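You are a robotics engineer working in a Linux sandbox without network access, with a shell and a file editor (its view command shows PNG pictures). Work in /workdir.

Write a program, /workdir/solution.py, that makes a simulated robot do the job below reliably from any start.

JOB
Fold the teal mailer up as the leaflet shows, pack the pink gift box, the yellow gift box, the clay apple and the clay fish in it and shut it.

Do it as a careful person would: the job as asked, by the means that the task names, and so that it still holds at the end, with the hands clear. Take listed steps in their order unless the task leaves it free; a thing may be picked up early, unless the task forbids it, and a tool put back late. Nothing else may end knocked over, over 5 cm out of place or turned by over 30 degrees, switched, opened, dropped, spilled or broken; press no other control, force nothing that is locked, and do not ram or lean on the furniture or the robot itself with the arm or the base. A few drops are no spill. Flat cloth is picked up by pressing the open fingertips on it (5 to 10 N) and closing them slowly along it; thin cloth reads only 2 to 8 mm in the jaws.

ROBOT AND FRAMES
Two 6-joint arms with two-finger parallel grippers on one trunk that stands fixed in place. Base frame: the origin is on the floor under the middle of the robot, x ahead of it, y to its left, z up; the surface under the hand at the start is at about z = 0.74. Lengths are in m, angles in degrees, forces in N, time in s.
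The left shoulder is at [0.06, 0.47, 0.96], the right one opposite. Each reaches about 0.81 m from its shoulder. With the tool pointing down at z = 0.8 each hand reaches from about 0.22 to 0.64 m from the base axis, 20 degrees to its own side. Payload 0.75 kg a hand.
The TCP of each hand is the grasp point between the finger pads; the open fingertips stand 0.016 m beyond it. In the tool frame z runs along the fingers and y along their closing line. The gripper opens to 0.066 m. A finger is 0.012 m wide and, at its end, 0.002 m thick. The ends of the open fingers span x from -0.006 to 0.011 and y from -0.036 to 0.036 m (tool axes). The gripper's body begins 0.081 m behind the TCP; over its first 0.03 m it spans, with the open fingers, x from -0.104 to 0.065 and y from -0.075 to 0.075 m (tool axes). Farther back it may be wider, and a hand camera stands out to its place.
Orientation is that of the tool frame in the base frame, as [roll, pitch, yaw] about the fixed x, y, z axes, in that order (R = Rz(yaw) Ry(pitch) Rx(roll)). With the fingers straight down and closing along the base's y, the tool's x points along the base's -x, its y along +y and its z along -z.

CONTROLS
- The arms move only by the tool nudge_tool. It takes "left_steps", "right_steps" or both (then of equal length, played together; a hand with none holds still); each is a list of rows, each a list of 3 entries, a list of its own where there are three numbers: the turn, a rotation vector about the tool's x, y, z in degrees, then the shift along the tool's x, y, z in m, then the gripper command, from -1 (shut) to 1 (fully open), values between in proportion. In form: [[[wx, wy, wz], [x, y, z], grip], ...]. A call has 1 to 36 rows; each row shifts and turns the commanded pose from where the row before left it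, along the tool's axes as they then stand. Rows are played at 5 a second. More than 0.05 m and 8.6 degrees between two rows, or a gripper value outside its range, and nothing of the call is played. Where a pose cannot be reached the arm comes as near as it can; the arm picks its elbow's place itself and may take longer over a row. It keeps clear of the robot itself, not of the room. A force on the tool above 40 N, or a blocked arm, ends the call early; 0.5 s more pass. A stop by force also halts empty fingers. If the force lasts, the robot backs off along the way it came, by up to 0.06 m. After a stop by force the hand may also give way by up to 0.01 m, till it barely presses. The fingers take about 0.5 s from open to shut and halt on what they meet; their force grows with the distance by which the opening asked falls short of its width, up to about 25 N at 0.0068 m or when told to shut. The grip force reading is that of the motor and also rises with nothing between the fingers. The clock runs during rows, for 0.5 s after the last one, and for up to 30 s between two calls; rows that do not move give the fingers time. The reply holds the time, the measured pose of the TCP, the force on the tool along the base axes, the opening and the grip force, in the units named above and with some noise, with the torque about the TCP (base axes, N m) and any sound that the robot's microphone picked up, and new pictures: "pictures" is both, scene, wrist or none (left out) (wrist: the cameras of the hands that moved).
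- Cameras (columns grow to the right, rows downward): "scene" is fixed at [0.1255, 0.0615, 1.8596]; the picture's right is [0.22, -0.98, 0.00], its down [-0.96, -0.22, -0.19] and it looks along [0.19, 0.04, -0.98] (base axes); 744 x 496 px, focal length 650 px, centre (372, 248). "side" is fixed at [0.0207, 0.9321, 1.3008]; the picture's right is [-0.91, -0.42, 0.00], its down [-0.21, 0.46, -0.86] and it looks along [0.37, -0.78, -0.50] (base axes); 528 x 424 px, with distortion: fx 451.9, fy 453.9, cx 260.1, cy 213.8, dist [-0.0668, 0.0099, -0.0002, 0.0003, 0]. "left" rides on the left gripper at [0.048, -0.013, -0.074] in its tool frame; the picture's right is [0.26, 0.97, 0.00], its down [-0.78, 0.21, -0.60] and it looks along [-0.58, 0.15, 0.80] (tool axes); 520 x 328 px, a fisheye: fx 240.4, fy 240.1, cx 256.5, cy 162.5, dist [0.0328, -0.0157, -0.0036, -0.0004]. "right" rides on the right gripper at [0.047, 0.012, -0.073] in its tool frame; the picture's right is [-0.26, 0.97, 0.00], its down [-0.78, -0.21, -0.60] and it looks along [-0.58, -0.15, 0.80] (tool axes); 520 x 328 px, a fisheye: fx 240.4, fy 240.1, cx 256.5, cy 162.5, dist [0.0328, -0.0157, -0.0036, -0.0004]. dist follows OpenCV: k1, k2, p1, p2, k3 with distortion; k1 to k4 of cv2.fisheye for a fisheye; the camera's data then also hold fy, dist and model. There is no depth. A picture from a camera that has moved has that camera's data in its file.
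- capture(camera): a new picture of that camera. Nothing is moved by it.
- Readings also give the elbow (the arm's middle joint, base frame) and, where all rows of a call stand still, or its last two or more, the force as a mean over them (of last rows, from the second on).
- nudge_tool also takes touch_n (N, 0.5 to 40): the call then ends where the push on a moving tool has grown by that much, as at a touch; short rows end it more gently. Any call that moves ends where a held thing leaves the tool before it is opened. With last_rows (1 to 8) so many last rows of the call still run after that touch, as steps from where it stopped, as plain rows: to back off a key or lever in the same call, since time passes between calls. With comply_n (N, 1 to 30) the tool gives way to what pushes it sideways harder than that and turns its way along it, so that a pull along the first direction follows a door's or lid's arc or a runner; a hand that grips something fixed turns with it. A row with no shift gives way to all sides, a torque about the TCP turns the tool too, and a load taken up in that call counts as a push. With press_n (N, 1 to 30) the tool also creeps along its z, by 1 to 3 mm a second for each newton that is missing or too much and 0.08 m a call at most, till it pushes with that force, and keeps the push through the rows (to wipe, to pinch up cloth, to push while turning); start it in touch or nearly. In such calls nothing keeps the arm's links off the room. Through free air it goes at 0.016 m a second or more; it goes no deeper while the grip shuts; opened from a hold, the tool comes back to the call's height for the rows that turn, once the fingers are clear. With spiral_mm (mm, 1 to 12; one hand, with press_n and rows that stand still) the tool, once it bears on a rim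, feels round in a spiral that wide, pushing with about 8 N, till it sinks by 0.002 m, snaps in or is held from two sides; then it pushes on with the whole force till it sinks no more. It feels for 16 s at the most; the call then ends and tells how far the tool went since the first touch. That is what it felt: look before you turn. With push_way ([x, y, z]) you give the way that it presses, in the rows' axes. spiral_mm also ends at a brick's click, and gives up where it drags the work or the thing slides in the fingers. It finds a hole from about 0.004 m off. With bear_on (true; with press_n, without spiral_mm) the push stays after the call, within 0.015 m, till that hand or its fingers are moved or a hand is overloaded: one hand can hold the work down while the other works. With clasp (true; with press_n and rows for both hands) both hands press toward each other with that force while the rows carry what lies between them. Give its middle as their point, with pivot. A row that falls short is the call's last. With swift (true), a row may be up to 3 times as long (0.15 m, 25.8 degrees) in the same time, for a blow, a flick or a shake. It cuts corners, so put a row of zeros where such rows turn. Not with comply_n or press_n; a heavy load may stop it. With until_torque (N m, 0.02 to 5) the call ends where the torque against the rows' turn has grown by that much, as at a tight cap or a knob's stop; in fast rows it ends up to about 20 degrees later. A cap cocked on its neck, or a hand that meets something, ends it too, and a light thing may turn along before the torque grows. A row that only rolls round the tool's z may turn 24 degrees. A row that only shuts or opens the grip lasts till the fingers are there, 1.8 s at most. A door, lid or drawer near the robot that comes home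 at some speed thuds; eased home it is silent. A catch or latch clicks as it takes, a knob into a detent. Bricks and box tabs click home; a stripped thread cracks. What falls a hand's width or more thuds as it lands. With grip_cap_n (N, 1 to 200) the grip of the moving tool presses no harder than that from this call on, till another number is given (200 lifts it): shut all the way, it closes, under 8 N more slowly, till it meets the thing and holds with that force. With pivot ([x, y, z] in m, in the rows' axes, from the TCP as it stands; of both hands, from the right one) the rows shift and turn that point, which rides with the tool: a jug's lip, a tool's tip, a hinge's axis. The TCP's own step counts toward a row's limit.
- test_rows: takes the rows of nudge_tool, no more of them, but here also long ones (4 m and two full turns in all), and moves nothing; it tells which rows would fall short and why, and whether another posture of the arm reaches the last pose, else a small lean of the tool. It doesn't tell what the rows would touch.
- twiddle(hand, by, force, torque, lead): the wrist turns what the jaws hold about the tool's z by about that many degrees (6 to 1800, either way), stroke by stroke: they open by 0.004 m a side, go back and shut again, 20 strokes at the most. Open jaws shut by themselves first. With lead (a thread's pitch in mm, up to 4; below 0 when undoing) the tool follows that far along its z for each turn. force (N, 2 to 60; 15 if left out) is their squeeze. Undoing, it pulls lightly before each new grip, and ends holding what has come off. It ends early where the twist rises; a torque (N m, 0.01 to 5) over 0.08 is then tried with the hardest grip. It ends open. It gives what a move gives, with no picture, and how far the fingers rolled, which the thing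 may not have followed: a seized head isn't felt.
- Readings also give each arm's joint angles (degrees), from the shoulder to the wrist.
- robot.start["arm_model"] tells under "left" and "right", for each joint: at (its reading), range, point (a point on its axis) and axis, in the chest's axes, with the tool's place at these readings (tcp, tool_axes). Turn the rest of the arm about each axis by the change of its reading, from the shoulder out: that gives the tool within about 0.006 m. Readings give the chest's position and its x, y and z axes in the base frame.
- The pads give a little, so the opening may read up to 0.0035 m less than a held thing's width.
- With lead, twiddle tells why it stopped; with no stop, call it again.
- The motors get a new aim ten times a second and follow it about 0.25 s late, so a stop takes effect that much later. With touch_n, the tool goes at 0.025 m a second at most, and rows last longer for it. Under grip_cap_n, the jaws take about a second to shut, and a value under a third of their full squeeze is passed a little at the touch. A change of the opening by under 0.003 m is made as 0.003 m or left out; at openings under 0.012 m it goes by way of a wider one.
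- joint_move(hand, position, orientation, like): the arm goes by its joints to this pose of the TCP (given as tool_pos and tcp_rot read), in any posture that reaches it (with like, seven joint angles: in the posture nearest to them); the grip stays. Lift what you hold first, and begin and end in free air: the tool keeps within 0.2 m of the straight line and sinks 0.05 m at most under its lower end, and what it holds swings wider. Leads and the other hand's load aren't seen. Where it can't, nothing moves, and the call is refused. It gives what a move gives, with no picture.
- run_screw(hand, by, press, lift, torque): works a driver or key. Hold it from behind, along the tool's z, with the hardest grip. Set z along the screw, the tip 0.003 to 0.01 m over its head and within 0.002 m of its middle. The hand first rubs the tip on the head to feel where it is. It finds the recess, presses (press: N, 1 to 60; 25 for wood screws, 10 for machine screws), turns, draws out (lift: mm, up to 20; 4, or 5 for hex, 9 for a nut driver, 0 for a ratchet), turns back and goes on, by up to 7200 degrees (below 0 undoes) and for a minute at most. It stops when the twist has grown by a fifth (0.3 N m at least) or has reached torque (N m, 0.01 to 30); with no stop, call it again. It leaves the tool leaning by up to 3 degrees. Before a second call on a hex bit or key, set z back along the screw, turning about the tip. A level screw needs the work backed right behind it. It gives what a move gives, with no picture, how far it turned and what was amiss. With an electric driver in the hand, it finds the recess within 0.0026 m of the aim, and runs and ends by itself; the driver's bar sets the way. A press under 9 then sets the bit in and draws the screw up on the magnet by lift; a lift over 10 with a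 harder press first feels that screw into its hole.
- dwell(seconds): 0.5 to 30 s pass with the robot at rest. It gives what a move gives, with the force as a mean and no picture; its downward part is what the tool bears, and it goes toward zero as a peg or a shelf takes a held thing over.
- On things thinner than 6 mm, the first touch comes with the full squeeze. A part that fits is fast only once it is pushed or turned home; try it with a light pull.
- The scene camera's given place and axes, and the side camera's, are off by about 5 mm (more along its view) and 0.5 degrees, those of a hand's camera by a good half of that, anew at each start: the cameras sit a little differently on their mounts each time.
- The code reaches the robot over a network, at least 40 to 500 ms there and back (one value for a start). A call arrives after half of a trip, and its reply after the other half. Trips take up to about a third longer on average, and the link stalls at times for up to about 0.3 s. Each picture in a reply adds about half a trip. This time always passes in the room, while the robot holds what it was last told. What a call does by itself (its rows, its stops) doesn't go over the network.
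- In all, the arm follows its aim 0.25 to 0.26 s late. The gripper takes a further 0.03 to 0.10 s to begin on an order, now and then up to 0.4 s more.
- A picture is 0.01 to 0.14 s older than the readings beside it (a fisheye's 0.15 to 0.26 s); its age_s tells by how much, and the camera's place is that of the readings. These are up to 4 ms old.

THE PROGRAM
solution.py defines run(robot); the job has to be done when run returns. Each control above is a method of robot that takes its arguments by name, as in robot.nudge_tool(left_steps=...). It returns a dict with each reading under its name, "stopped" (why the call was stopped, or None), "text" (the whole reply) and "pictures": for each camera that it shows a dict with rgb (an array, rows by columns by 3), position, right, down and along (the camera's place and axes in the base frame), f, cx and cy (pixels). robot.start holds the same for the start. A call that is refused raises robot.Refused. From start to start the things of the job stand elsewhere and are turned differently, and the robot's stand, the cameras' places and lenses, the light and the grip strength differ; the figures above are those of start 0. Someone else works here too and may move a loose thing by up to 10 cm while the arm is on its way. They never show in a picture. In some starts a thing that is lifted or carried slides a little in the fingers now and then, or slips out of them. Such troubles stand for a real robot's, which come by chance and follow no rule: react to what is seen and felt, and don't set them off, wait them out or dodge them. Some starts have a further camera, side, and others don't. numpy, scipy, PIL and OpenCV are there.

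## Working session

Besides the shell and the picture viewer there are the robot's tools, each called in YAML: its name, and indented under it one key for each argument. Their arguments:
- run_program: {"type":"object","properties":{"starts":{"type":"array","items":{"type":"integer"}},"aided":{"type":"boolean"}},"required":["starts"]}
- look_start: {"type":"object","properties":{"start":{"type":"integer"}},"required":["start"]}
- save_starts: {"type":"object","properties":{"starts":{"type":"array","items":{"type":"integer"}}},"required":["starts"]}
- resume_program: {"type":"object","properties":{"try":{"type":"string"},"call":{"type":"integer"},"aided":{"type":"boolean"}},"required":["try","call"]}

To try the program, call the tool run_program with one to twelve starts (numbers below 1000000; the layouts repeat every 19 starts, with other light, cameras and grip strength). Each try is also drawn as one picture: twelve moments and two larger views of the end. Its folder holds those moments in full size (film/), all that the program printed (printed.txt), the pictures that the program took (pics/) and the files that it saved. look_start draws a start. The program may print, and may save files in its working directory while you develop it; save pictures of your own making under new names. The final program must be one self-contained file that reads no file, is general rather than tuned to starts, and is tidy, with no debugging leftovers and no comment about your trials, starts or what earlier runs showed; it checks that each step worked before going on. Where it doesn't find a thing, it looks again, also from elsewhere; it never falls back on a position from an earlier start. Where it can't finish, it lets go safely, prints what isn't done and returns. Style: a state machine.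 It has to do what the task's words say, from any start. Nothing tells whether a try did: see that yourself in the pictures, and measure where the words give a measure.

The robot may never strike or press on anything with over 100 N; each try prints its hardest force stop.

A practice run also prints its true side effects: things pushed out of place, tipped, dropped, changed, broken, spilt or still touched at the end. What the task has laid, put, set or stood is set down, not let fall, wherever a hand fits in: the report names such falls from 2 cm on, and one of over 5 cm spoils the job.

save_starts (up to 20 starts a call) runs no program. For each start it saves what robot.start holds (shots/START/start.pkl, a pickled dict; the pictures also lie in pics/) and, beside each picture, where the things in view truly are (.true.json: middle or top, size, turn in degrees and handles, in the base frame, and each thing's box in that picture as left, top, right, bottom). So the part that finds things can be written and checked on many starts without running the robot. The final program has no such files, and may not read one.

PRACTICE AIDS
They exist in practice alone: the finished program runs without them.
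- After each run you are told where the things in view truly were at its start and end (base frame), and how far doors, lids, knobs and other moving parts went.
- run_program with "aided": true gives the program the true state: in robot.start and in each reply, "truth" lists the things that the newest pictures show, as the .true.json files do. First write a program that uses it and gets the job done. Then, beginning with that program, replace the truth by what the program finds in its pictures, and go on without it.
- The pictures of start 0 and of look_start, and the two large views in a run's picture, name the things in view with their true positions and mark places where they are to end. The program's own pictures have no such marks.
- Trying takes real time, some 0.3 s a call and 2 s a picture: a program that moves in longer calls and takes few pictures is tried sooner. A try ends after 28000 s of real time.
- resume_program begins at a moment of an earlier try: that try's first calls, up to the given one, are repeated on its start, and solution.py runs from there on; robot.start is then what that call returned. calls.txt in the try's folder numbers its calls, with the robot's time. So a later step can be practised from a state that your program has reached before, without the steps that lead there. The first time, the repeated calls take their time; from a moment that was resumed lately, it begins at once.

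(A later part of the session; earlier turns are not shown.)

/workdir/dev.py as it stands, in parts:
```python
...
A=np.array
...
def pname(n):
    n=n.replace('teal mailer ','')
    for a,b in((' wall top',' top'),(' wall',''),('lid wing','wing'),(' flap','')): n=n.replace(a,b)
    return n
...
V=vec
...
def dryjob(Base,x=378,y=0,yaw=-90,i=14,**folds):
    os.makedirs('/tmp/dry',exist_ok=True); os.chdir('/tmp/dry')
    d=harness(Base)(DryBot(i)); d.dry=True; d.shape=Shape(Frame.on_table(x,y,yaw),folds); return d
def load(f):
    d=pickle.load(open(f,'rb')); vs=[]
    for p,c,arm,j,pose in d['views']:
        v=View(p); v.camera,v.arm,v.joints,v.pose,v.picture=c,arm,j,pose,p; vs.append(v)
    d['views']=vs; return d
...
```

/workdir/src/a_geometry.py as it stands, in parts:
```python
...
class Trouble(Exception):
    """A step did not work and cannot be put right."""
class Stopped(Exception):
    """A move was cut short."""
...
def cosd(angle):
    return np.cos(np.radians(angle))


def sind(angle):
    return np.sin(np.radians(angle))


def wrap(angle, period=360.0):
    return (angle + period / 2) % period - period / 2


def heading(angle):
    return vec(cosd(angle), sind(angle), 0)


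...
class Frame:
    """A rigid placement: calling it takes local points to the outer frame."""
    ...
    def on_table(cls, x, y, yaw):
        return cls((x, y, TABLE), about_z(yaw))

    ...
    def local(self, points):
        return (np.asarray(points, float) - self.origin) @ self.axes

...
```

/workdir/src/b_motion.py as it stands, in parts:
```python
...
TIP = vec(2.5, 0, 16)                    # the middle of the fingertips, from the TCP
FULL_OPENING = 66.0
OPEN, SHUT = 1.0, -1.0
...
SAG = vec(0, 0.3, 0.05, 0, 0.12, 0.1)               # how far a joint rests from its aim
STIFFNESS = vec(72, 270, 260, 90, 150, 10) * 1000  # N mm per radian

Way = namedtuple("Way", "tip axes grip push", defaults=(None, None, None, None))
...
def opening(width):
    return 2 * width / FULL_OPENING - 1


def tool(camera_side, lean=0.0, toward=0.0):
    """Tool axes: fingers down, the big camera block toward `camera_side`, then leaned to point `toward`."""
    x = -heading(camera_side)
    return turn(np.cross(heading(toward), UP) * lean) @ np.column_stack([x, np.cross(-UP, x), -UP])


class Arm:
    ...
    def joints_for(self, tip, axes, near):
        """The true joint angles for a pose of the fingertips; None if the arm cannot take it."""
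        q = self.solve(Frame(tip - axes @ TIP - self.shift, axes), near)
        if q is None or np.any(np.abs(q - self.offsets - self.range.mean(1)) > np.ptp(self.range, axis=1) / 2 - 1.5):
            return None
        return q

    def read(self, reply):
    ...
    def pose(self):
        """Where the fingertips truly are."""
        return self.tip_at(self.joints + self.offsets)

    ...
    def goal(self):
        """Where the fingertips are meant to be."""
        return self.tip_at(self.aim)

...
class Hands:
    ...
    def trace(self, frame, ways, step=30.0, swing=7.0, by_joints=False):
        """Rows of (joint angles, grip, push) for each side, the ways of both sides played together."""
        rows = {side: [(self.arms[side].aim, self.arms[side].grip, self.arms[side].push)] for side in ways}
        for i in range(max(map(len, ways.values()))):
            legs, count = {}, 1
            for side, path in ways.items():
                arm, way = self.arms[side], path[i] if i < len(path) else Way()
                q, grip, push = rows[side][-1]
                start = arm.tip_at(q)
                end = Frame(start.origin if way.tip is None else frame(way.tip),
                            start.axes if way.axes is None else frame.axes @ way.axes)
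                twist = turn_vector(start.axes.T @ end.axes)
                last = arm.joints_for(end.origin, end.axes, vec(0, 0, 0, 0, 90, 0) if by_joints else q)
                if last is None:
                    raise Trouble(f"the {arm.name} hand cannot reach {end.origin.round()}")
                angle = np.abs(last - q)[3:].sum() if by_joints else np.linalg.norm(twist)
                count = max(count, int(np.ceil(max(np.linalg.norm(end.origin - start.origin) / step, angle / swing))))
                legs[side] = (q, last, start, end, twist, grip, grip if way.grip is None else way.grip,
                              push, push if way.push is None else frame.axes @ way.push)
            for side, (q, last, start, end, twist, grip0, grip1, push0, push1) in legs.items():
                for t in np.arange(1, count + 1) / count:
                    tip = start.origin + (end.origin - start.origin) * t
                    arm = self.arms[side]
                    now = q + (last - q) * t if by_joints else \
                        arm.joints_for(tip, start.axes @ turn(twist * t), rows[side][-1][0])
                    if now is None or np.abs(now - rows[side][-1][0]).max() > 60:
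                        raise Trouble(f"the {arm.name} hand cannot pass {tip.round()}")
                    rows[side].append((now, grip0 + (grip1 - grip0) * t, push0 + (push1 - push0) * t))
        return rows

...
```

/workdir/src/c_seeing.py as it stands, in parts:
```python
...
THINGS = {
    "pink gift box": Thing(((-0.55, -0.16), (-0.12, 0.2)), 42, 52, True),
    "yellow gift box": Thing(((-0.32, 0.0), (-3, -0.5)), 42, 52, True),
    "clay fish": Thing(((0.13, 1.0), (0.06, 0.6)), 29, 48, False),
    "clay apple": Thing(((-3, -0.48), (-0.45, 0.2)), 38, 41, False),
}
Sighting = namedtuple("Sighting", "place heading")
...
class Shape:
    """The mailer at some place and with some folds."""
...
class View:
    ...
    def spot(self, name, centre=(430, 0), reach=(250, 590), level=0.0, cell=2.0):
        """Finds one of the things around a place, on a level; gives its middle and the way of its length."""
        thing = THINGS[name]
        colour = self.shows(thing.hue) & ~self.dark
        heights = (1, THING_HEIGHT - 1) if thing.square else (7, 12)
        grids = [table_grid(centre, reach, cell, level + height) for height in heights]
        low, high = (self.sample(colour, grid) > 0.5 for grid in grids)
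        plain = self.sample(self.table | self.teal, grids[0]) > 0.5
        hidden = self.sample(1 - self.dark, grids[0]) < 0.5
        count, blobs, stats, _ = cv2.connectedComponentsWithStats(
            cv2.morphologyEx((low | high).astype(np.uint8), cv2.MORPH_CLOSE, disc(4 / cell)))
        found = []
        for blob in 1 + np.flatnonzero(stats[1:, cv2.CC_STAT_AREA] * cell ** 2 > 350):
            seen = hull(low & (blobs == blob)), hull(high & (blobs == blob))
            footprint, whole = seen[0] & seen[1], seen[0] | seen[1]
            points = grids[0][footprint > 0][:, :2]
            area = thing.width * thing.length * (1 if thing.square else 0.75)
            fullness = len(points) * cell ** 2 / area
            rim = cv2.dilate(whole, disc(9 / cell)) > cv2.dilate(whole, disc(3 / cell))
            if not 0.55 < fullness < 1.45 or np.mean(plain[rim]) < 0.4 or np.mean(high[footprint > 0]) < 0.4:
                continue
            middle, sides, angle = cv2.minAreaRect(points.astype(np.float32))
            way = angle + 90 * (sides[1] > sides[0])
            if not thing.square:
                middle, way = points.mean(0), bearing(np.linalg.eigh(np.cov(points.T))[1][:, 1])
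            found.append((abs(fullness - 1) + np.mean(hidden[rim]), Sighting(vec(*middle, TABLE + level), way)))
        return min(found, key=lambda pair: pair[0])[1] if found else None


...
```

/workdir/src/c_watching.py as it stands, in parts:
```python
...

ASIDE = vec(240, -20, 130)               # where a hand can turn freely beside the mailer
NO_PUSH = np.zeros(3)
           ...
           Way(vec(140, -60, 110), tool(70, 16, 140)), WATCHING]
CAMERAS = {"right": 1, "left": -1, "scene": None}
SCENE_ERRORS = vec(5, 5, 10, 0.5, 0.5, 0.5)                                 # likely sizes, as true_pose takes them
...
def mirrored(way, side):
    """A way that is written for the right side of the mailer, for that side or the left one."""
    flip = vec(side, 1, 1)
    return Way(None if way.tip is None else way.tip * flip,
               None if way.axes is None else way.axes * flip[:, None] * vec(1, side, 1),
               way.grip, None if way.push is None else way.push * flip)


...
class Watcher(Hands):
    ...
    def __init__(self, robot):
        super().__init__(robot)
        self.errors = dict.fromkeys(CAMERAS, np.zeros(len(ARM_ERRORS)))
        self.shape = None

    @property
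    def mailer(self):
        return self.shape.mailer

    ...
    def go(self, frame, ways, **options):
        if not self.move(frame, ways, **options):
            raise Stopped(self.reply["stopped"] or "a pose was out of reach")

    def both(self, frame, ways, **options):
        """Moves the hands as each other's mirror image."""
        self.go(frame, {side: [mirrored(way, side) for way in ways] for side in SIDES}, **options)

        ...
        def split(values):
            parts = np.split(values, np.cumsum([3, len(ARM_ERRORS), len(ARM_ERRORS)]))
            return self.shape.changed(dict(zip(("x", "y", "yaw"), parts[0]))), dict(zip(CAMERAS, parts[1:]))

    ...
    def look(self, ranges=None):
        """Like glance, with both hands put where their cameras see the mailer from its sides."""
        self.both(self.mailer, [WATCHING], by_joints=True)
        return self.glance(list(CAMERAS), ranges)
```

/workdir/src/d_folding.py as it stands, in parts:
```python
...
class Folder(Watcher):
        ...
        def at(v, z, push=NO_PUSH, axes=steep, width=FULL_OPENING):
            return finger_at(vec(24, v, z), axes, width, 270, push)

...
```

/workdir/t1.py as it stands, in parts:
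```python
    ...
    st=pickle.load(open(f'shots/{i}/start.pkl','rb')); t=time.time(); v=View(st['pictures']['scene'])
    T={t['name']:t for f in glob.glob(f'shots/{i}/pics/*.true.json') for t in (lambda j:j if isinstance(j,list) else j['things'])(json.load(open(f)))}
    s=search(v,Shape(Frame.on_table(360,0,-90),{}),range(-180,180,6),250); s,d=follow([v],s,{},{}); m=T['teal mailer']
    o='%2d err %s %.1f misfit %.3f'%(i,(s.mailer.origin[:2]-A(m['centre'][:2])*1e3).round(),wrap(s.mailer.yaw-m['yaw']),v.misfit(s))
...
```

View /workdir/view/all.png

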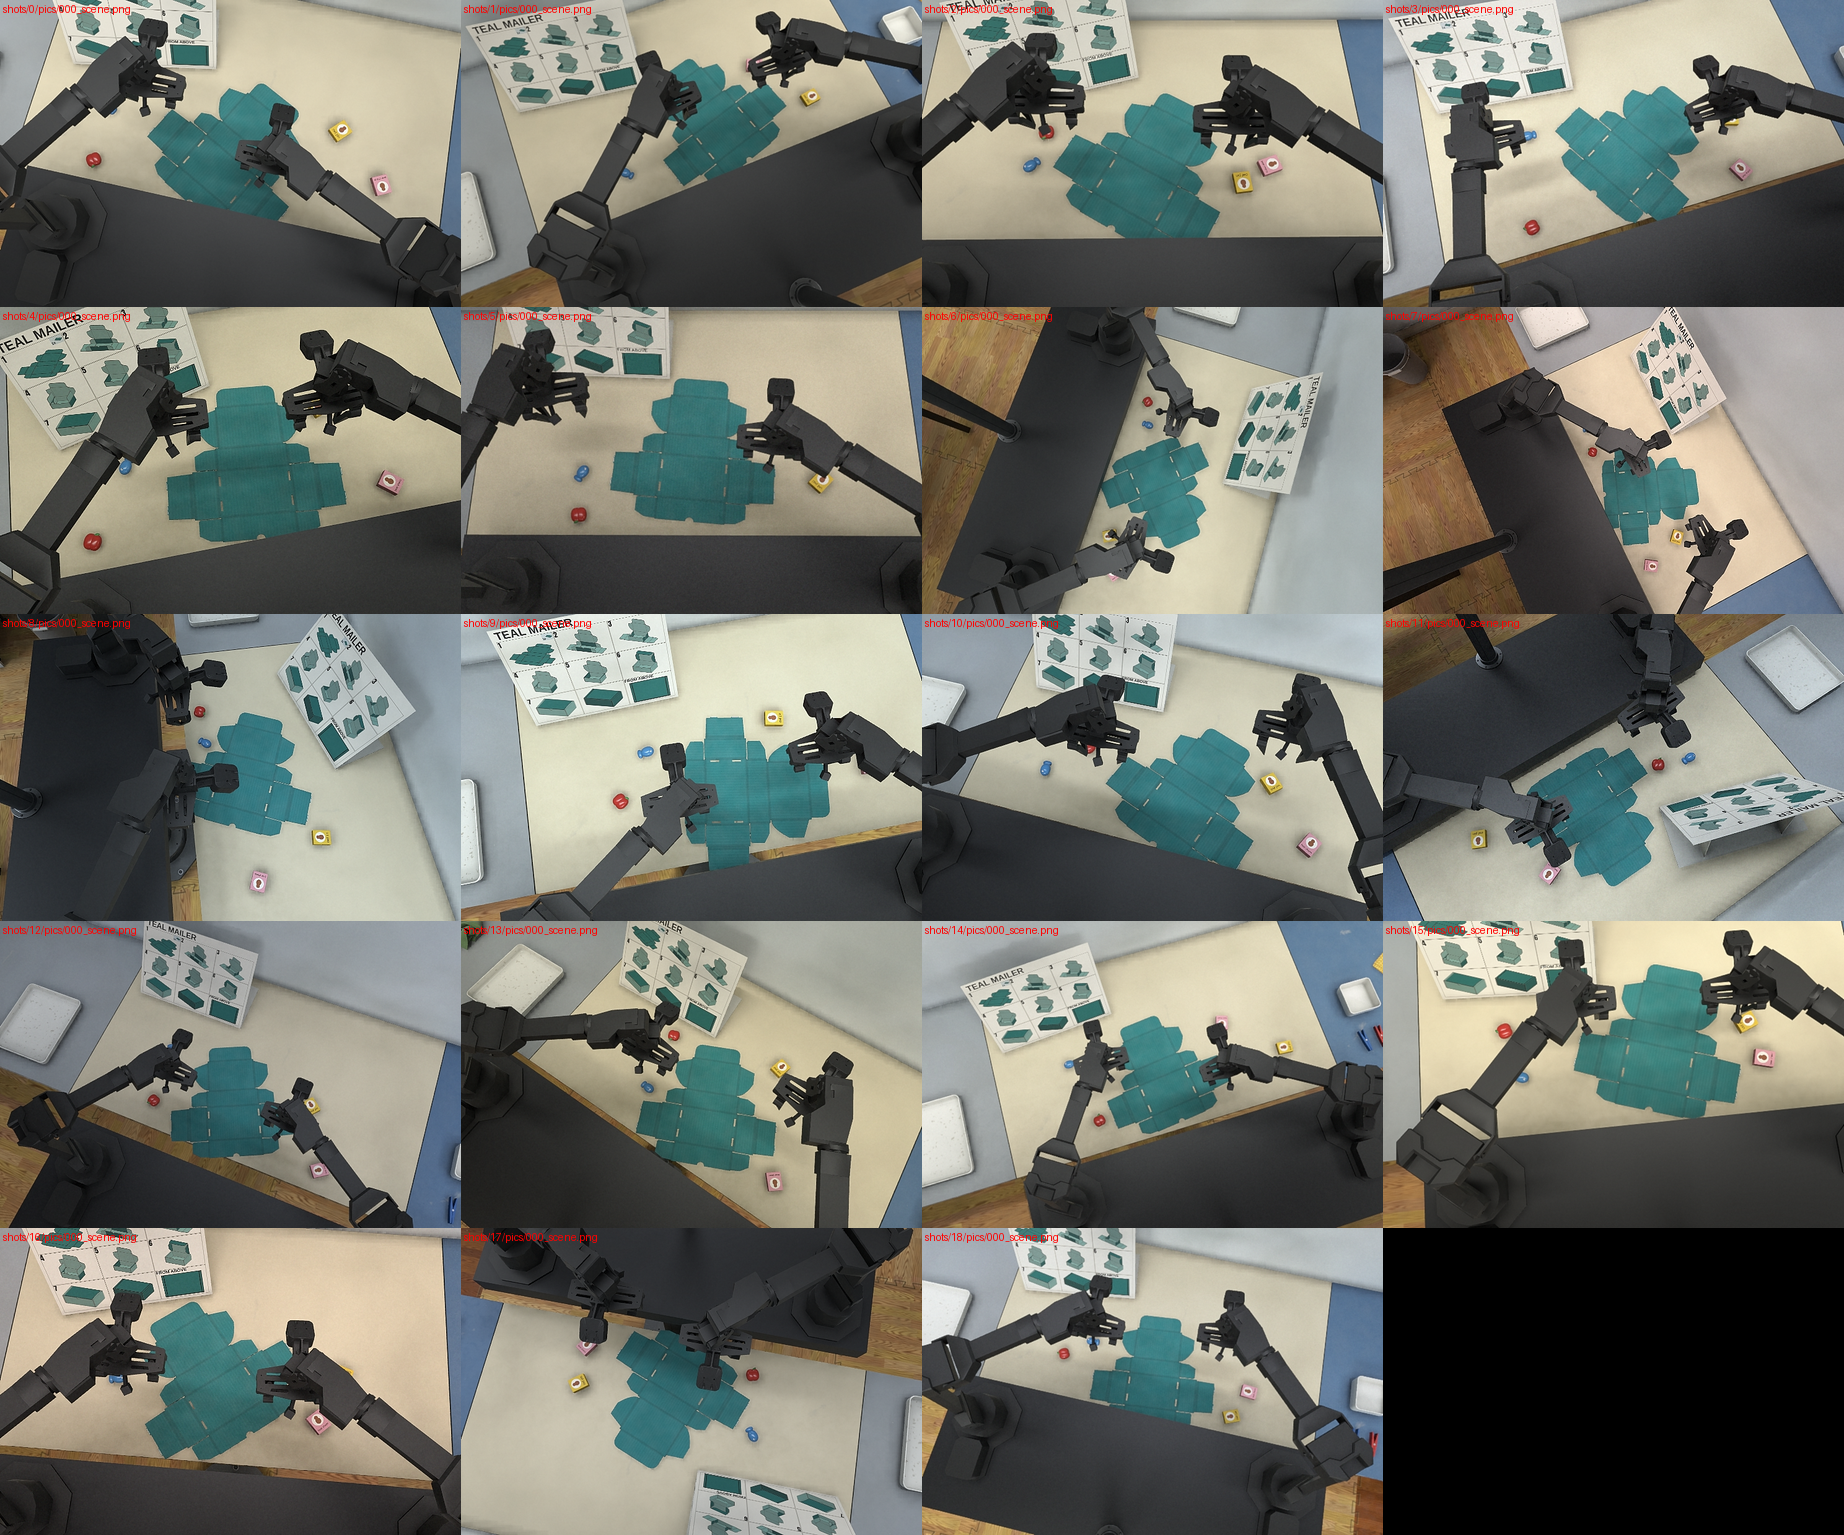

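```bash
cd /workdir && sed -i 's/s,d=follow(\[v\],s,{},{})/s=follow([v],s,{},{})/' t1.py && python3 t1.py && cat > t6.py <<'E'
from dev import *
for i in range(19):
    T={t['name']:t for f in glob.glob(f'shots/{i}/pics/*.true.json') for t in (lambda j:j if isinstance(j,list) else j['things'])(json.load(open(f)))}
    o='%2d'%i
    for n in ['teal mailer',*THINGS]:
        if n in T: o+=' %s(%d,%d,%d)'%(n.replace('clay ','')[0],*(A(T[n]['centre'][:2])*1e3),T[n]['yaw'])
    print(o, [ (k,np.round(A(t['centre'])*1e3).astype(int).tolist(),t['yaw']) for k,t in T.items() if 'leaf' in k])
print([ (k,t.get('size')) for k,t in T.items() if 'mailer ' not in k])
E
python3 t6.py
```

```text
 0 err [4. 7.] 0.4 misfit 0.003 pS[6,6]0 pR[20,-5]0 yS[5,7]0 yL[-1,7]0 fL[10,-5]1 fR[-14,-44]-8 aS[1,7]-3 aL[13,-2]-13 1.4s
 1 err [-3.  6.] 0.4 misfit 0.004 pL[14,6]-1 pR[12,-2]2 yS[-1,5]0 yL[13,24]-6 yR[11,-11]2 fS[-9,3]-2 fL[21,5]4 aL[25,5]0 aR[-4,2]-43 1.1s
 2 err [-11.   2.] -0.2 misfit 0.003 pS[-12,0]0 pR[7,-9]1 yS[-12,2]-7 yL[20,2]-58 yR[5,-7]0 fS[-11,0]-1 fL[-12,6]0 fR[-6,-4]-11 aS[-12,-2]21 aL[-9,8]-21 aR[-4,-1]-17 1.0s
 3 err [13.  1.] -0.4 misfit 0.003 pS[13,-4]1 pR[0,8]-1 yS[-218,509]-73 yR[-3,1]-1 fS[11,-1]-8 fL[4,-14]0 aS[9,3]9 1.2s
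 4 err [ 9. -0.] -0.0 misfit 0.002 pS[9,-6]0 pR[-3,-8]-4 yL[18,4]1 yR[3,-14]-1 fS[6,4]1 fL[-13,-1]-1 fR[20,-21]-10 aS[9,1]-4 aL[-17,-11]12 1.1s
 5 err [ 6. -3.] -0.3 misfit 0.003 pR[3,10]5 yS[5,-8]0 yR[8,0]5 fS[7,-3]2 fL[36,39]-8 aS[6,-3]-6 1.1s
 6 err [ 1. -4.] -0.2 misfit 0.002 pR[2,0]2 fS[2,-7]1 fR[170,-792]5 aS[3,-7]-13 1.1s
 7 err [-2.  1.] -0.2 misfit 0.000 pS[-2,1]3 yS[0,1]0 yL[2,-15]0 yR[2,-2]0 fL[-22,-11]8 aS[-3,1]-5 1.1s
 8 err [ 7. -1.] -0.4 misfit 0.003 pS[2,-2]-1 pL[-20,-21]-4 pR[-1,15]3 yS[6,-4]0 yR[-5,23]9 fS[6,4]1 fL[-7,-7]0 fR[-19,18]2 aS[8,5]-7 aL[-2,-7]-8 aR[-24,23]7 1.0s
 9 err [-1.  5.] 0.1 misfit 0.002 pR[20,-18]-3 yS[-2,6]0 yR[28,-10]1 fS[-3,4]2 fL[-18,-24]11 fR[13,-25]1 aS[-2,4]6 aL[-15,-26]0 aR[16,-41]24 1.1s
10 err [-1.  7.] -0.3 misfit 0.003 pS[1,8]1 pR[-1,9]4 yS[0,7]3 yL[-10,-26]3 yR[-9,16]3 fS[-2,3]-3 fL[-3,-16]-3 aL[-6,-17]-6 1.1s
11 err [1. 0.] 0.1 misfit 0.001 pS[1,-2]4 pL[8,11]4 pR[5,9]1 yS[0,-1]-2 yR[10,9]0 fS[2,-2]1 fL[-8,7]0 aS[2,-1]-2 aL[-5,6]-5 1.3s
12 err [ 13. -14.] 0.2 misfit 0.003 pS[12,-16]0 pR[2,-11]3 yS[19,-19]3 yL[-6,12]13 yR[-6,1]4 fL[-30,-4]3 fR[-40,-22]5 aS[13,-15]-3 aL[-17,-4]3 1.1s
13 err [ 2. -1.] 0.1 misfit 0.003 pS[2,-2]0 pR[10,-27]29 yS[-453,290]-74 yR[-20,-3]1 fS[1,0]1 fL[3,6]0 aS[2,1]-5 aL[4,-4]-15 aR[-41,-33]-16 1.0s
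14 err [-3.  1.] -0.3 misfit 0.004 pS[1,-2]0 pL[9,17]0 pR[-19,13]0 yS[-2,-3]4 yR[-27,27]-4 fS[-4,7]6 fL[-7,0]-1 aS[-5,2]-12 aR[6,42]-13 1.1s
15 err [5. 1.] 0.6 misfit 0.002 pS[7,-4]0 pR[6,-9]0 yS[7,-3]3 yR[9,-7]0 fS[1,-5]34 fL[-6,-3]-3 aS[5,3]4 aL[-12,-11]16 1.0s
16 err [8. 2.] 0.1 misfit 0.002 pS[10,2]3 pR[3,-14]-1 yL[6,19]0 fS[4,4]-4 fL[-3,8]3 fR[16,-38]1 aL[-4,10]5 aR[16,-47]6 1.1s
17 err [-8.  3.] -0.3 misfit 0.001 pS[-6,-2]6 pL[-5,7]0 pR[4,-27]0 yS[-8,1]-1 yL[-8,5]-1 yR[4,-30]-4 fS[-8,4]1 fL[3,3]1 fR[5,-49]5 aS[-9,3]-10 aL[2,7]-6 aR[16,-41]-21 1.0s
18 err [5. 2.] 0.3 misfit 0.003 pS[6,1]4 pR[-11,19]-3 yS[5,0]0 fS[5,5]-2 fL[-16,-14]0 fR[22,30]-5 aS[4,7]13 aL[-14,-14]0 1.0s
 0 t(280,130,-118) p(339,-322,116) y(466,-186,-135) f(394,474,-27) a(237,473,124) []
 1 t(312,-5,-74) p(490,-186,-25) y(315,-309,-174) f(306,339,-48) a(486,245,130) []
 2 t(316,62,-120) p(375,-287,-160) y(330,-212,97) f(383,331,42) a(475,300,95) []
 3 t(373,160,-148) p(254,-170,-65) y(418,-205,73) f(536,398,-1) a(268,448,15) []
 4 t(306,55,-96) p(261,-273,-41) y(495,-156,20) f(429,359,60) a(255,459,-113) []
 5 t(337,62,-95) p(441,-215,115) y(326,-275,-135) f(346,360,-124) a(236,359,95) []
 6 t(360,18,-139) p(324,-384,55) y(267,-260,118) f(270,205,-94) a(240,298,139) []
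 7 t(310,-48,-111) p(247,-350,-124) y(395,-297,-45) f(266,280,-119) a(239,180,50) []
 8 t(415,-21,-23) p(422,-298,158) y(630,-199,81) f(316,164,-129) a(310,287,-110) []
 9 t(380,-7,170) p(381,-416,-94) y(562,-183,-11) f(532,198,-173) a(405,289,-147) []
10 t(314,-118,-111) p(310,-484,-121) y(462,-360,-48) f(343,286,96) a(441,187,59) []
11 t(336,18,-90) p(486,-183,-158) y(285,-314,-114) f(420,376,0) a(384,279,60) []
12 t(372,114,-65) p(324,-205,35) y(521,-113,-40) f(538,432,118) a(339,405,70) []
13 t(339,-133,-66) p(314,-388,128) y(644,-231,-106) f(344,101,175) a(549,138,109) []
14 t(339,64,-83) p(525,-199,72) y(371,-387,-4) f(536,374,1) a(308,327,-77) []
15 t(324,20,-108) p(319,-263,-15) y(422,-230,-157) f(333,384,164) a(462,417,20) []
16 t(371,41,-53) p(325,-202,-48) y(449,-263,71) f(401,333,-168) a(441,424,-122) []
17 t(340,82,-110) p(295,-238,57) y(418,-233,-142) f(470,326,-51) a(287,298,106) []
18 t(274,-18,-84) p(345,-350,-4) y(246,-304,23) f(405,235,6) a(337,325,31) []
[('teal mailer', [0.186, 0.118, 0.003]), ('pink gift box', [0.042, 0.052, 0.019]), ('yellow gift box', [0.042, 0.052, 0.019]), ('clay apple', [0.041, 0.038, 0.019]), ('clay fish', [0.029, 0.048, 0.019])]
```

```bash
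cd /workdir && git init -q 2>/dev/null; mv src/e_closing.py src/f_closing.py && mv src/d_folding.py src/e_folding.py && cat > src/d_carrying.py <<'E'


# ---------------------------------------------------------------- carrying

GROUND = Frame.on_table(0, 0, 0)
HAND_CORNERS = np.array([(x, y, z) for xs, ys, zs in (((-32, 22), (-75, 75), (-81,)), ((-104, 65), (-25, 25), (-81, -120)),
                                                      ((-30, 30), (-32, 32), (-215,)))
                         for x in xs for y in ys for z in zs]) - TIP
STAND_EDGE, STAND_TOP = 200.0, 110.0     # the hands keep ahead of or above the robot's stand
GRIP_HEIGHT, HOVER, TRAVEL = 4.0, 70.0, 125.0
GENTLE_GRIP, FULL_GRIP = 5.0, 200.0
WORK_ZONE = 355.0                        # things lie farther than this to either side while the mailer is folded
PARKING = [(x, y) for y in (415, 465) for x in (390, 320, 460)]

Grasp = namedtuple("Grasp", "side twist lean")
Grasp.__doc__ = "The hand, the angle from a thing's length to the camera block, and the fingers' lean toward it."
Slot = namedtuple("Slot", "u v twist lean")
SLOTS = {
    "pink gift box": Slot(29, 29, 90, -20),
    "clay apple": Slot(-36, 30, 0, -20),
    "yellow gift box": Slot(29, -19, 90, 0),
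    "clay fish": Slot(-36, -18, 0, 0),
}


def grasp_axes(grasp, length_way):
    return tool(length_way + grasp.twist, grasp.lean, length_way + grasp.twist)


def grasp_width(name, grasp):
    thing = THINGS[name]
    return float(np.hypot(thing.width * cosd(grasp.twist), thing.length * sind(grasp.twist)))


class Carrier(Watcher):
    """The moves that carry the four things and slide the flat blank."""

    def effort(self, name, grasp, at):
        """How awkward it is to hold a thing this way where `at` says; infinite if the hand cannot."""
        arm, axes = self.arms[grasp.side], grasp_axes(grasp, at.heading)
        tip = vec(*at.place[:2], GRIP_HEIGHT)
        corners = Frame(tip, axes)(HAND_CORNERS)
        postures = [arm.joints_for(GROUND(tip + height * UP), axes, NEUTRAL) for height in (0, HOVER, TRAVEL)]
        if any(q is None or abs(q[5]) > 160 or q[4] < 15 or q[1] > 66 for q in postures) \
                or np.any((corners[:, 0] < STAND_EDGE) & (corners[:, 2] < STAND_TOP)):
            return np.inf
        fingers = tip[:2] + np.outer((-38, 38), axes[:2, 1])
        crowding = sum(np.maximum(48 - np.linalg.norm(fingers - other.place[:2], axis=1), 0).sum()
                       for other_name, other in self.things.items() if other_name != name)
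        return abs(grasp.lean) + 0.1 * abs(postures[0][5]) + 0.3 * max(corners[:, 0].max() - 520, 0) + 4 * crowding \
            + 0.5 * max(-grasp.side * -at.place[1] * -1, 0) * 0

    def easiest(self, name, grasps):
        """The easiest of the grasps for a thing where it lies, or None."""
        costs = [self.effort(name, grasp, self.things[name]) + cost for grasp, cost in grasps]
        return grasps[int(np.argmin(costs))][0] if np.isfinite(min(costs)) else None
E
sed -n 1,5p src/c_watching.py >/dev/null; python3 - <<'E'
import pickle
st=pickle.load(open('/workdir/shots/14/start.pkl','rb')); print(st['arm_model']['right']['range']); print(st.keys())
import json,glob
for i in range(19):
    st=pickle.load(open(f'/workdir/shots/{i}/start.pkl','rb')); p=st['pictures']['scene']; print(i,p['position'],p['f'],p['rgb'].shape,[round(x*1000) for x in st['left_tool_pos']],[round(x*1000) for x in st['right_tool_pos']],'side' in st['pictures'])
E
```

```text
[[-175.0, 175.0], [-104.0, 70.0], [0.0, 0.0], [2.0, 178.0], [-175.0, 175.0], [-105.0, 126.0], [-175.0, 175.0]]
dict_keys(['stopped', 'text', 'time', 'left_tool_pos', 'left_tcp_rot', 'left_force', 'left_wrist_torque', 'left_grip_width', 'left_finger_force', 'left_joint angles', 'left_elbow', 'right_tool_pos', 'right_tcp_rot', 'right_force', 'right_wrist_torque', 'right_grip_width', 'right_finger_force', 'right_joint angles', 'right_elbow', 'chest position', 'chest axes', 'pictures', 'arm_model'])
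0 [0.1255 0.0615 1.8596] 650.4 (496, 744, 3) [354, 272, 1064] [288, 5, 944] True
1 [0.0367 0.2312 1.842 ] 569.4 (496, 744, 3) [310, 170, 1060] [332, -116, 1013] True
2 [0.03   0.0227 1.7342] 647.8 (496, 744, 3) [361, 211, 1045] [329, -126, 1024] True
3 [0.093  0.2683 1.8196] 609.2 (496, 744, 3) [393, 438, 1026] [348, -51, 969] True
4 [0.0665 0.1663 1.7569] 680.3 (496, 744, 3) [352, 225, 1050] [348, -56, 1032] True
5 [0.0969 0.0623 1.8304] 668.0 (496, 744, 3) [403, 319, 1047] [337, -101, 992] True
6 [ 0.3833 -0.0848  1.8954] 469.4 (496, 744, 3) [373, 186, 1003] [359, -213, 1058] True
7 [ 0.225  -0.0463  1.8729] 424.6 (496, 744, 3) [347, 59, 1000] [415, -271, 999] True
8 [ 0.3384 -0.3151  1.734 ] 514.2 (496, 744, 3) [272, 99, 1072] [262, -121, 1068] True
9 [0.2332 0.125  1.867 ] 654.7 (496, 744, 3) [328, 129, 984] [378, -176, 988] True
10 [-0.04   -0.1332  1.8128] 644.9 (496, 744, 3) [283, 56, 1071] [386, -306, 1069] True
11 [ 0.6209 -0.0481  1.843 ] 575.9 (496, 744, 3) [355, 220, 1062] [402, -105, 964] True
12 [ 0.018  -0.0338  2.1586] 681.4 (496, 744, 3) [354, 299, 1009] [347, -57, 989] True
13 [ 0.1331 -0.2155  1.7838] 533.0 (496, 744, 3) [348, 53, 1011] [412, -310, 1062] True
14 [0.0747 0.2028 2.2329] 681.4 (496, 744, 3) [407, 252, 1011] [280, -69, 1053] True
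15 [0.1458 0.1551 1.8184] 657.2 (496, 744, 3) [411, 207, 978] [400, -115, 965] True
16 [0.164  0.0135 1.7833] 651.1 (496, 744, 3) [354, 220, 1015] [339, -96, 985] True
17 [0.5431 0.1565 1.833 ] 564.4 (496, 744, 3) [314, 161, 1032] [278, -78, 1069] True
18 [ 0.0575 -0.0665  1.8433] 506.4 (496, 744, 3) [324, 143, 1045] [373, -186, 1015] True
```

```bash
cd /workdir && cat > src/d_carrying.py <<'E'


# ---------------------------------------------------------------- carrying

GROUND = Frame.on_table(0, 0, 0)
HAND_CORNERS = np.array([(x, y, z) for xs, ys, zs in (
    ((-32, 22), (-75, 75), (-81,)), ((-104, 65), (-25, 25), (-81, -120)), ((-30, 30), (-32, 32), (-215,)))
    for x in xs for y in ys for z in zs]) - TIP
STAND_EDGE, STAND_TOP = 200.0, 110.0     # the hands keep ahead of the robot's stand or above it
GRIP_HEIGHT, HOVER, TRAVEL = 4.0, 70.0, 125.0
GENTLE_GRIP, FULL_GRIP = 5.0, 200.0
WORK_ZONE = 360.0                        # the things lie farther out than this while the mailer is folded
PARKING = [(x, y) for y in (410, 460) for x in (390, 320, 460)]

Grasp = namedtuple("Grasp", "twist lean")
Grasp.__doc__ = "The angle from a thing's length to the hand's camera block, and the fingers' lean toward that block."
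Slot = namedtuple("Slot", "u v twist lean")
SLOTS = {
    "pink gift box": Slot(29, 29, 90, -20),
    "clay apple": Slot(-36, 30, 0, -20),
    "yellow gift box": Slot(29, -19, 90, 0),
    "clay fish": Slot(-36, -18, 0, 0),
}


def hand_for(name):
    return int(np.sign(SLOTS[name].u))


def is_round(name):
    return THINGS[name].length < 1.15 * THINGS[name].width


def parking_grasps(name):
    twists = range(0, 360, 30) if is_round(name) else range(0, 360, 90) if THINGS[name].square else \
        [twist + off for twist in (0, 180) for off in (0, -30, 30)]
    return [Grasp(twist, lean) for twist in twists for lean in (0, 15, -15, 25, -25, 35, -35)]


def packing_grasps(name):
    slot = SLOTS[name]
    return [Grasp(slot.twist + twist, slot.lean) for twist in range(0, 360, 30 if is_round(name) else 180)]


def grasp_axes(grasp, at):
    return tool(at.heading + grasp.twist, grasp.lean, at.heading + grasp.twist)


def over(at, height):
    return vec(*at.place[:2], height)


class Carrier(Watcher):
    """The moves that carry the four things and slide the flat blank."""

    def effort(self, name, grasp, at):
        """How awkward it is to hold a thing this way where `at` says; infinite if the hand cannot."""
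        arm, axes = self.arms[hand_for(name)], grasp_axes(grasp, at)
        corners = Frame(over(at, GRIP_HEIGHT), axes)(HAND_CORNERS)
        postures = [arm.joints_for(GROUND(over(at, height)), axes, NEUTRAL) for height in (GRIP_HEIGHT, TRAVEL)]
        if any(q is None or q[1] > 66 or abs(q[3]) > 100 or q[4] < 15 or abs(q[5]) > 160 for q in postures) \
                or np.any((corners[:, 0] < STAND_EDGE) & (corners[:, 2] < STAND_TOP)):
            return np.inf
        fingers = at.place[:2] + np.outer((-38, 38), axes[:2, 1])
        crowding = sum(np.maximum(48 - np.linalg.norm(fingers - other.place[:2], axis=1), 0).sum()
                       for other_name, other in self.things.items() if other_name != name)
        askew = 0 if is_round(name) else abs(wrap(grasp.twist, 90))
        return abs(grasp.lean) + askew + 0.1 * abs(postures[0][5]) + 4 * crowding \
            + 0.3 * max(corners[:, 0].max() - 520, 0)

    def easiest(self, name, grasps, at):
        efforts = [self.effort(name, grasp, at) for grasp in grasps]
        return grasps[int(np.argmin(efforts))] if np.isfinite(min(efforts)) else None

    def hover(self, name, grasps):
        """Brings a hand over a thing, until its camera confirms the place; gives the grasp and its axes."""
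        side = hand_for(name)
        for _ in range(4):
            before = self.things.pop(name)
            grasp = self.easiest(name, grasps, before)
            if grasp is None:
                raise Stopped(f"the {name} is out of reach")
            self.go(GROUND, {side: [Way(over(before, TRAVEL), grasp_axes(grasp, before), OPEN, NO_PUSH)]}, by_joints=True)
            self.go(GROUND, {side: [Way(over(before, HOVER)), Way()]})
            at = self.view(SIDES[side]).spot(name, before.place[:2], (140, 140), cell=1.0)
            if at is None:
                raise Stopped(f"the {name} is not where it was")
            twisted = 0 if is_round(name) else wrap(at.heading - before.heading, 180)
            self.things[name] = at = at._replace(heading=before.heading + twisted)
            if np.linalg.norm(at.place - before.place) < 15 and abs(twisted) < 15:
                return grasp, grasp_axes(grasp, at)
        raise Stopped(f"the {name} does not lie still")

    def pick(self, name, grasps):
        """Takes a thing gently and lifts it; gives the grasp."""
        side = hand_for(name)
        grasp, axes = self.hover(name, grasps)
        at = self.things.pop(name)
        self.go(GROUND, {side: [Way(over(at, 32), axes), Way(over(at, 14)), Way()]}, step=12)
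        if GROUND.local(self.arms[side].pose.origin)[2] > 18:
            raise Stopped(f"the fingers came down on the {name}")
        self.go(GROUND, {side: [Way(over(at, GRIP_HEIGHT)), Way()]}, step=5)
        self.go(GROUND, {side: [Way(grip=SHUT)] + [Way()] * 5}, grip_cap_n=GENTLE_GRIP)
        self.check_hold(name)
        self.go(GROUND, {side: [Way(over(at, 20)), Way(over(at, TRAVEL))]}, step=20)
        self.check_hold(name)
        return grasp

    def check_hold(self, name):
        if not THINGS[name].width - 14 < self.arms[hand_for(name)].width < THINGS[name].length + 7:
            raise Stopped(f"the {name} is not in the fingers")

    def set_down(self, name, frame, tip, axes):
        """Lowers the held thing from travelling height until it stands, lets go and rises again."""
        side = hand_for(name)
        above = Way(vec(*tip[:2], TRAVEL), axes)
        self.go(frame, {side: [above, Way(tip + 12 * UP)]}, step=20)
        self.check_hold(name)
        self.go(frame, {side: [Way(tip, push=-1.5 * UP), Way(), Way()]}, step=4)
        free = opening(min(self.arms[side].width + 14, FULL_OPENING))
        self.arms[side].grip = free
        self.go(frame, {side: [Way()] * 4}, grip_cap_n=FULL_GRIP)
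        self.go(frame, {side: [Way(tip + 25 * UP, push=NO_PUSH), above]}, step=20)

    def park(self, name):
        """Moves a thing out of the hands' way, to where it is easily taken for packing."""
        side = hand_for(name)
        grasp = self.pick(name, parking_grasps(name))
        places = [Sighting(GROUND(vec(x, -side * y, 0)), way) for x, y in PARKING for way in range(0, 360, 30)]

        def cost(at):
            nearest = min((np.linalg.norm(other.place - at.place) for other in self.things.values()), default=np.inf)
            return self.effort(name, grasp, at) + 10 * max(100 - nearest, 0) + 0.3 * abs(at.place[1]) \
                + min(self.effort(name, later, at) for later in packing_grasps(name))

        at = min(places, key=cost)
        self.go(GROUND, {side: [Way(over(at, TRAVEL), grasp_axes(grasp, at))]}, by_joints=True)
        self.set_down(name, GROUND, over(at, GRIP_HEIGHT), grasp_axes(grasp, at))
        self.things[name] = at

    def pack(self, name):
        """Sets a thing on its place in the mailer."""
        side, slot = hand_for(name), SLOTS[name]
        self.pick(name, packing_grasps(name))
        axes = tool(270, slot.lean, 270)
        beside = Way(vec(side * ASIDE[0], slot.v - 20, TRAVEL), axes)
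        self.go(self.mailer, {side: [beside]}, by_joints=True)
        self.check_hold(name)
        self.set_down(name, self.mailer, vec(slot.u, slot.v, BOARD + GRIP_HEIGHT), axes)
        self.go(self.mailer, {side: [beside]})

    def slide_blank(self, goal):
        """Slides the blank toward a place with two fingertips pressed on its base; it turns by 35 degrees at most."""
        shift = AHEAD.local(goal.origin) - AHEAD.local(self.mailer.origin)
        twist = np.clip(wrap(goal.yaw - self.mailer.yaw), -35, 35)

        def tips(share, height, force=0.0, pull=0.0):
            ways = {}
            for side in SIDES:
                across = 70 * side * heading(twist * (share - 0.5))
                drift = shift + np.cross(UP, across) * np.radians(twist)
                ways[side] = Way(AHEAD.local(self.mailer.origin) + shift * share + across + height * UP,
                                 mirrored(Way(axes=tool(0, 30, 180)), side).axes, SHUT,
                                 pull * force * drift / (np.linalg.norm(drift) + 1) - force * UP)
            return ways

        def play(stages, **options):
            self.go(AHEAD, {side: [ways[side] for ways in stages] for side in SIDES}, **options)

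        play([tips(0, 110)], by_joints=True)
        play([tips(0, 14)], step=20)
        play([tips(0, BOARD, 3), tips(0, BOARD, 8), tips(0, BOARD, 8)], step=3)
        play([tips(share, BOARD, 8, 0.3) for share in np.linspace(0, 1, 6)] + [tips(1, BOARD, 8)] * 2, step=6)
        play([tips(1, 8), tips(1, 110)], step=20)
        self.shape = Shape(Frame.on_table(*goal.origin[:2], self.mailer.yaw + twist), self.folds)
E
python3 - <<'E'
import re
p='/workdir/src/b_motion.py'; s=open(p).read()
s=s.replace("STIFFNESS = vec(72, 270, 260, 90, 150, 10) * 1000  # N mm per radian","STIFFNESS = vec(72, 270, 260, 90, 150, 10) * 1000   # N mm per radian\nNEUTRAL = vec(0, 0, 0, 0, 90, 0)                    # of two wrist postures, the one nearer to this is taken")
s=s.replace("vec(0, 0, 0, 0, 90, 0) if by_joints","NEUTRAL if by_joints")
open(p,'w').write(s)
p='/workdir/src/c_watching.py'; s=open(p).read()
s=s.replace("ASIDE = vec(240, -20, 130) ","AHEAD = Frame.on_table(0, 0, -90)        # the axes of a mailer that squarely faces the robot\nASIDE = vec(240, -20, 130) ")
s=s.replace("CAMERAS = {","""LOOKOUTS = [Way(vec(480, 310, 240), tool(90), OPEN, NO_PUSH), Way(vec(330, 400, 260), tool(90, 15, 90), OPEN, NO_PUSH),
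            Way(vec(170, 330, 290), tool(90, 15, 90), OPEN, NO_PUSH)]
CAMERAS = {""",1)
s=s.replace("        self.shape = None\n","        self.shape, self.things = None, {}\n")
s+='''
    def seek(self, names):
        """Looks all over the table for things, from further places while one of them is missing."""
        for way in LOOKOUTS:
            self.both(AHEAD, [way], by_joints=True)
            for camera, side in reversed(CAMERAS.items()):
                view = self.view(camera)
                area = ((430, 0), (220, 590)) if side is None else ((430, view.pose.origin[1]), (220, 240))
                self.things.update({name: at for name in names if (at := view.spot(name, *area))})
                names = [name for name in names if name not in self.things]
                if not names:
                    return
        raise Trouble(f"the {names[0]} is nowhere to be seen")
'''
open(p,'w').write(s)
p='/workdir/src/c_seeing.py'; s=open(p).read()
s=s.replace("np.mean(plain[rim]) < 0.4","np.mean(plain[rim]) < 0.55")
open(p,'w').write(s)
E
cat > t7.py <<'E'
from dev import *
import io,contextlib
def truth(i): return {t['name']:t for f in glob.glob(f'/workdir/shots/{i}/pics/*.true.json') for t in (lambda j:j if isinstance(j,list) else j['things'])(json.load(open(f)))}
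for i in range(19):
    T=truth(i); m=T['teal mailer']; d=dryjob(Carrier,m['centre'][0]*1e3,m['centre'][1]*1e3,m['yaw'])
    d.things={n:Sighting(V(*(A(T[n]['centre'][:2])*1e3),TABLE),T[n]['yaw']+90*(n!='clay apple')) for n in THINGS}
    class FV:
        def spot(s,name,c,*a,**k): return keep[name]
    d.view=lambda c:FV(); d.check_hold=lambda n:None
    o=io.StringIO(); out='%d'%i
    with contextlib.redirect_stdout(o):
        d.both(AHEAD,[LOOKOUTS[0]],by_joints=True)
        for n in SLOTS:
            keep=dict(d.things); at=d.things[n]
            if abs(at.place[1])<WORK_ZONE or not d.easiest(n,packing_grasps(n),at):
                g=d.easiest(n,parking_grasps(n),at); d.park(n); out+=' %s%s->%s'%(n.replace('clay ','')[0],tuple(g),d.things[n].place[:2].astype(int).tolist())
        d.look()
        for k in range(3):
            d.slide_blank(Frame.on_table(320,0,-90)); d.look()
            if abs(d.mailer.yaw+90)<1: break
    print(out.replace(', ',','))
    import re
    for l in o.getvalue().split('\n'):
        l=re.sub(r'[LR].fin[+-]1/(B|F):-[012]@[0-9]* ?','',l)
        if '@' in l: print('    ',l[:150])
E
python3 t7.py 2>&1 | head -70
```

```text
Traceback (most recent call last):
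  File "/workdir/t7.py", line 17, in <module>
    d.look()
    ~~~~~~^^
  File "/workdir/src/c_watching.py", line 112, in look
    self.both(self.mailer, [WATCHING], by_joints=True)
    ~~~~~~~~~^^^^^^^^^^^^^^^^^^^^^^^^^^^^^^^^^^^^^^^^^
  File "/workdir/src/c_watching.py", line 62, in both
    self.go(frame, {side: [mirrored(way, side) for way in ways] for side in SIDES}, **options)
    ~~~~~~~^^^^^^^^^^^^^^^^^^^^^^^^^^^^^^^^^^^^^^^^^^^^^^^^^^^^^^^^^^^^^^^^^^^^^^^^^^^^^^^^^^^
  File "/workdir/src/c_watching.py", line 57, in go
    if not self.move(frame, ways, **options):
           ~~~~~~~~~^^^^^^^^^^^^^^^^^^^^^^^^
  File "/workdir/dev.py", line 126, in move
    rows=s.trace(F,ways,**{k:v for k,v in kw.items() if k in('step','swing','by_joints')}); s.rows=getattr(s,'rows',0)+len(next(iter(rows.values())))+4
  File "/workdir/src/b_motion.py", line 144, in trace
    raise Trouble(f"the {arm.name} hand cannot reach {end.origin.round()}")
dev.Trouble: the right hand cannot reach [141. -68. 920.]
```

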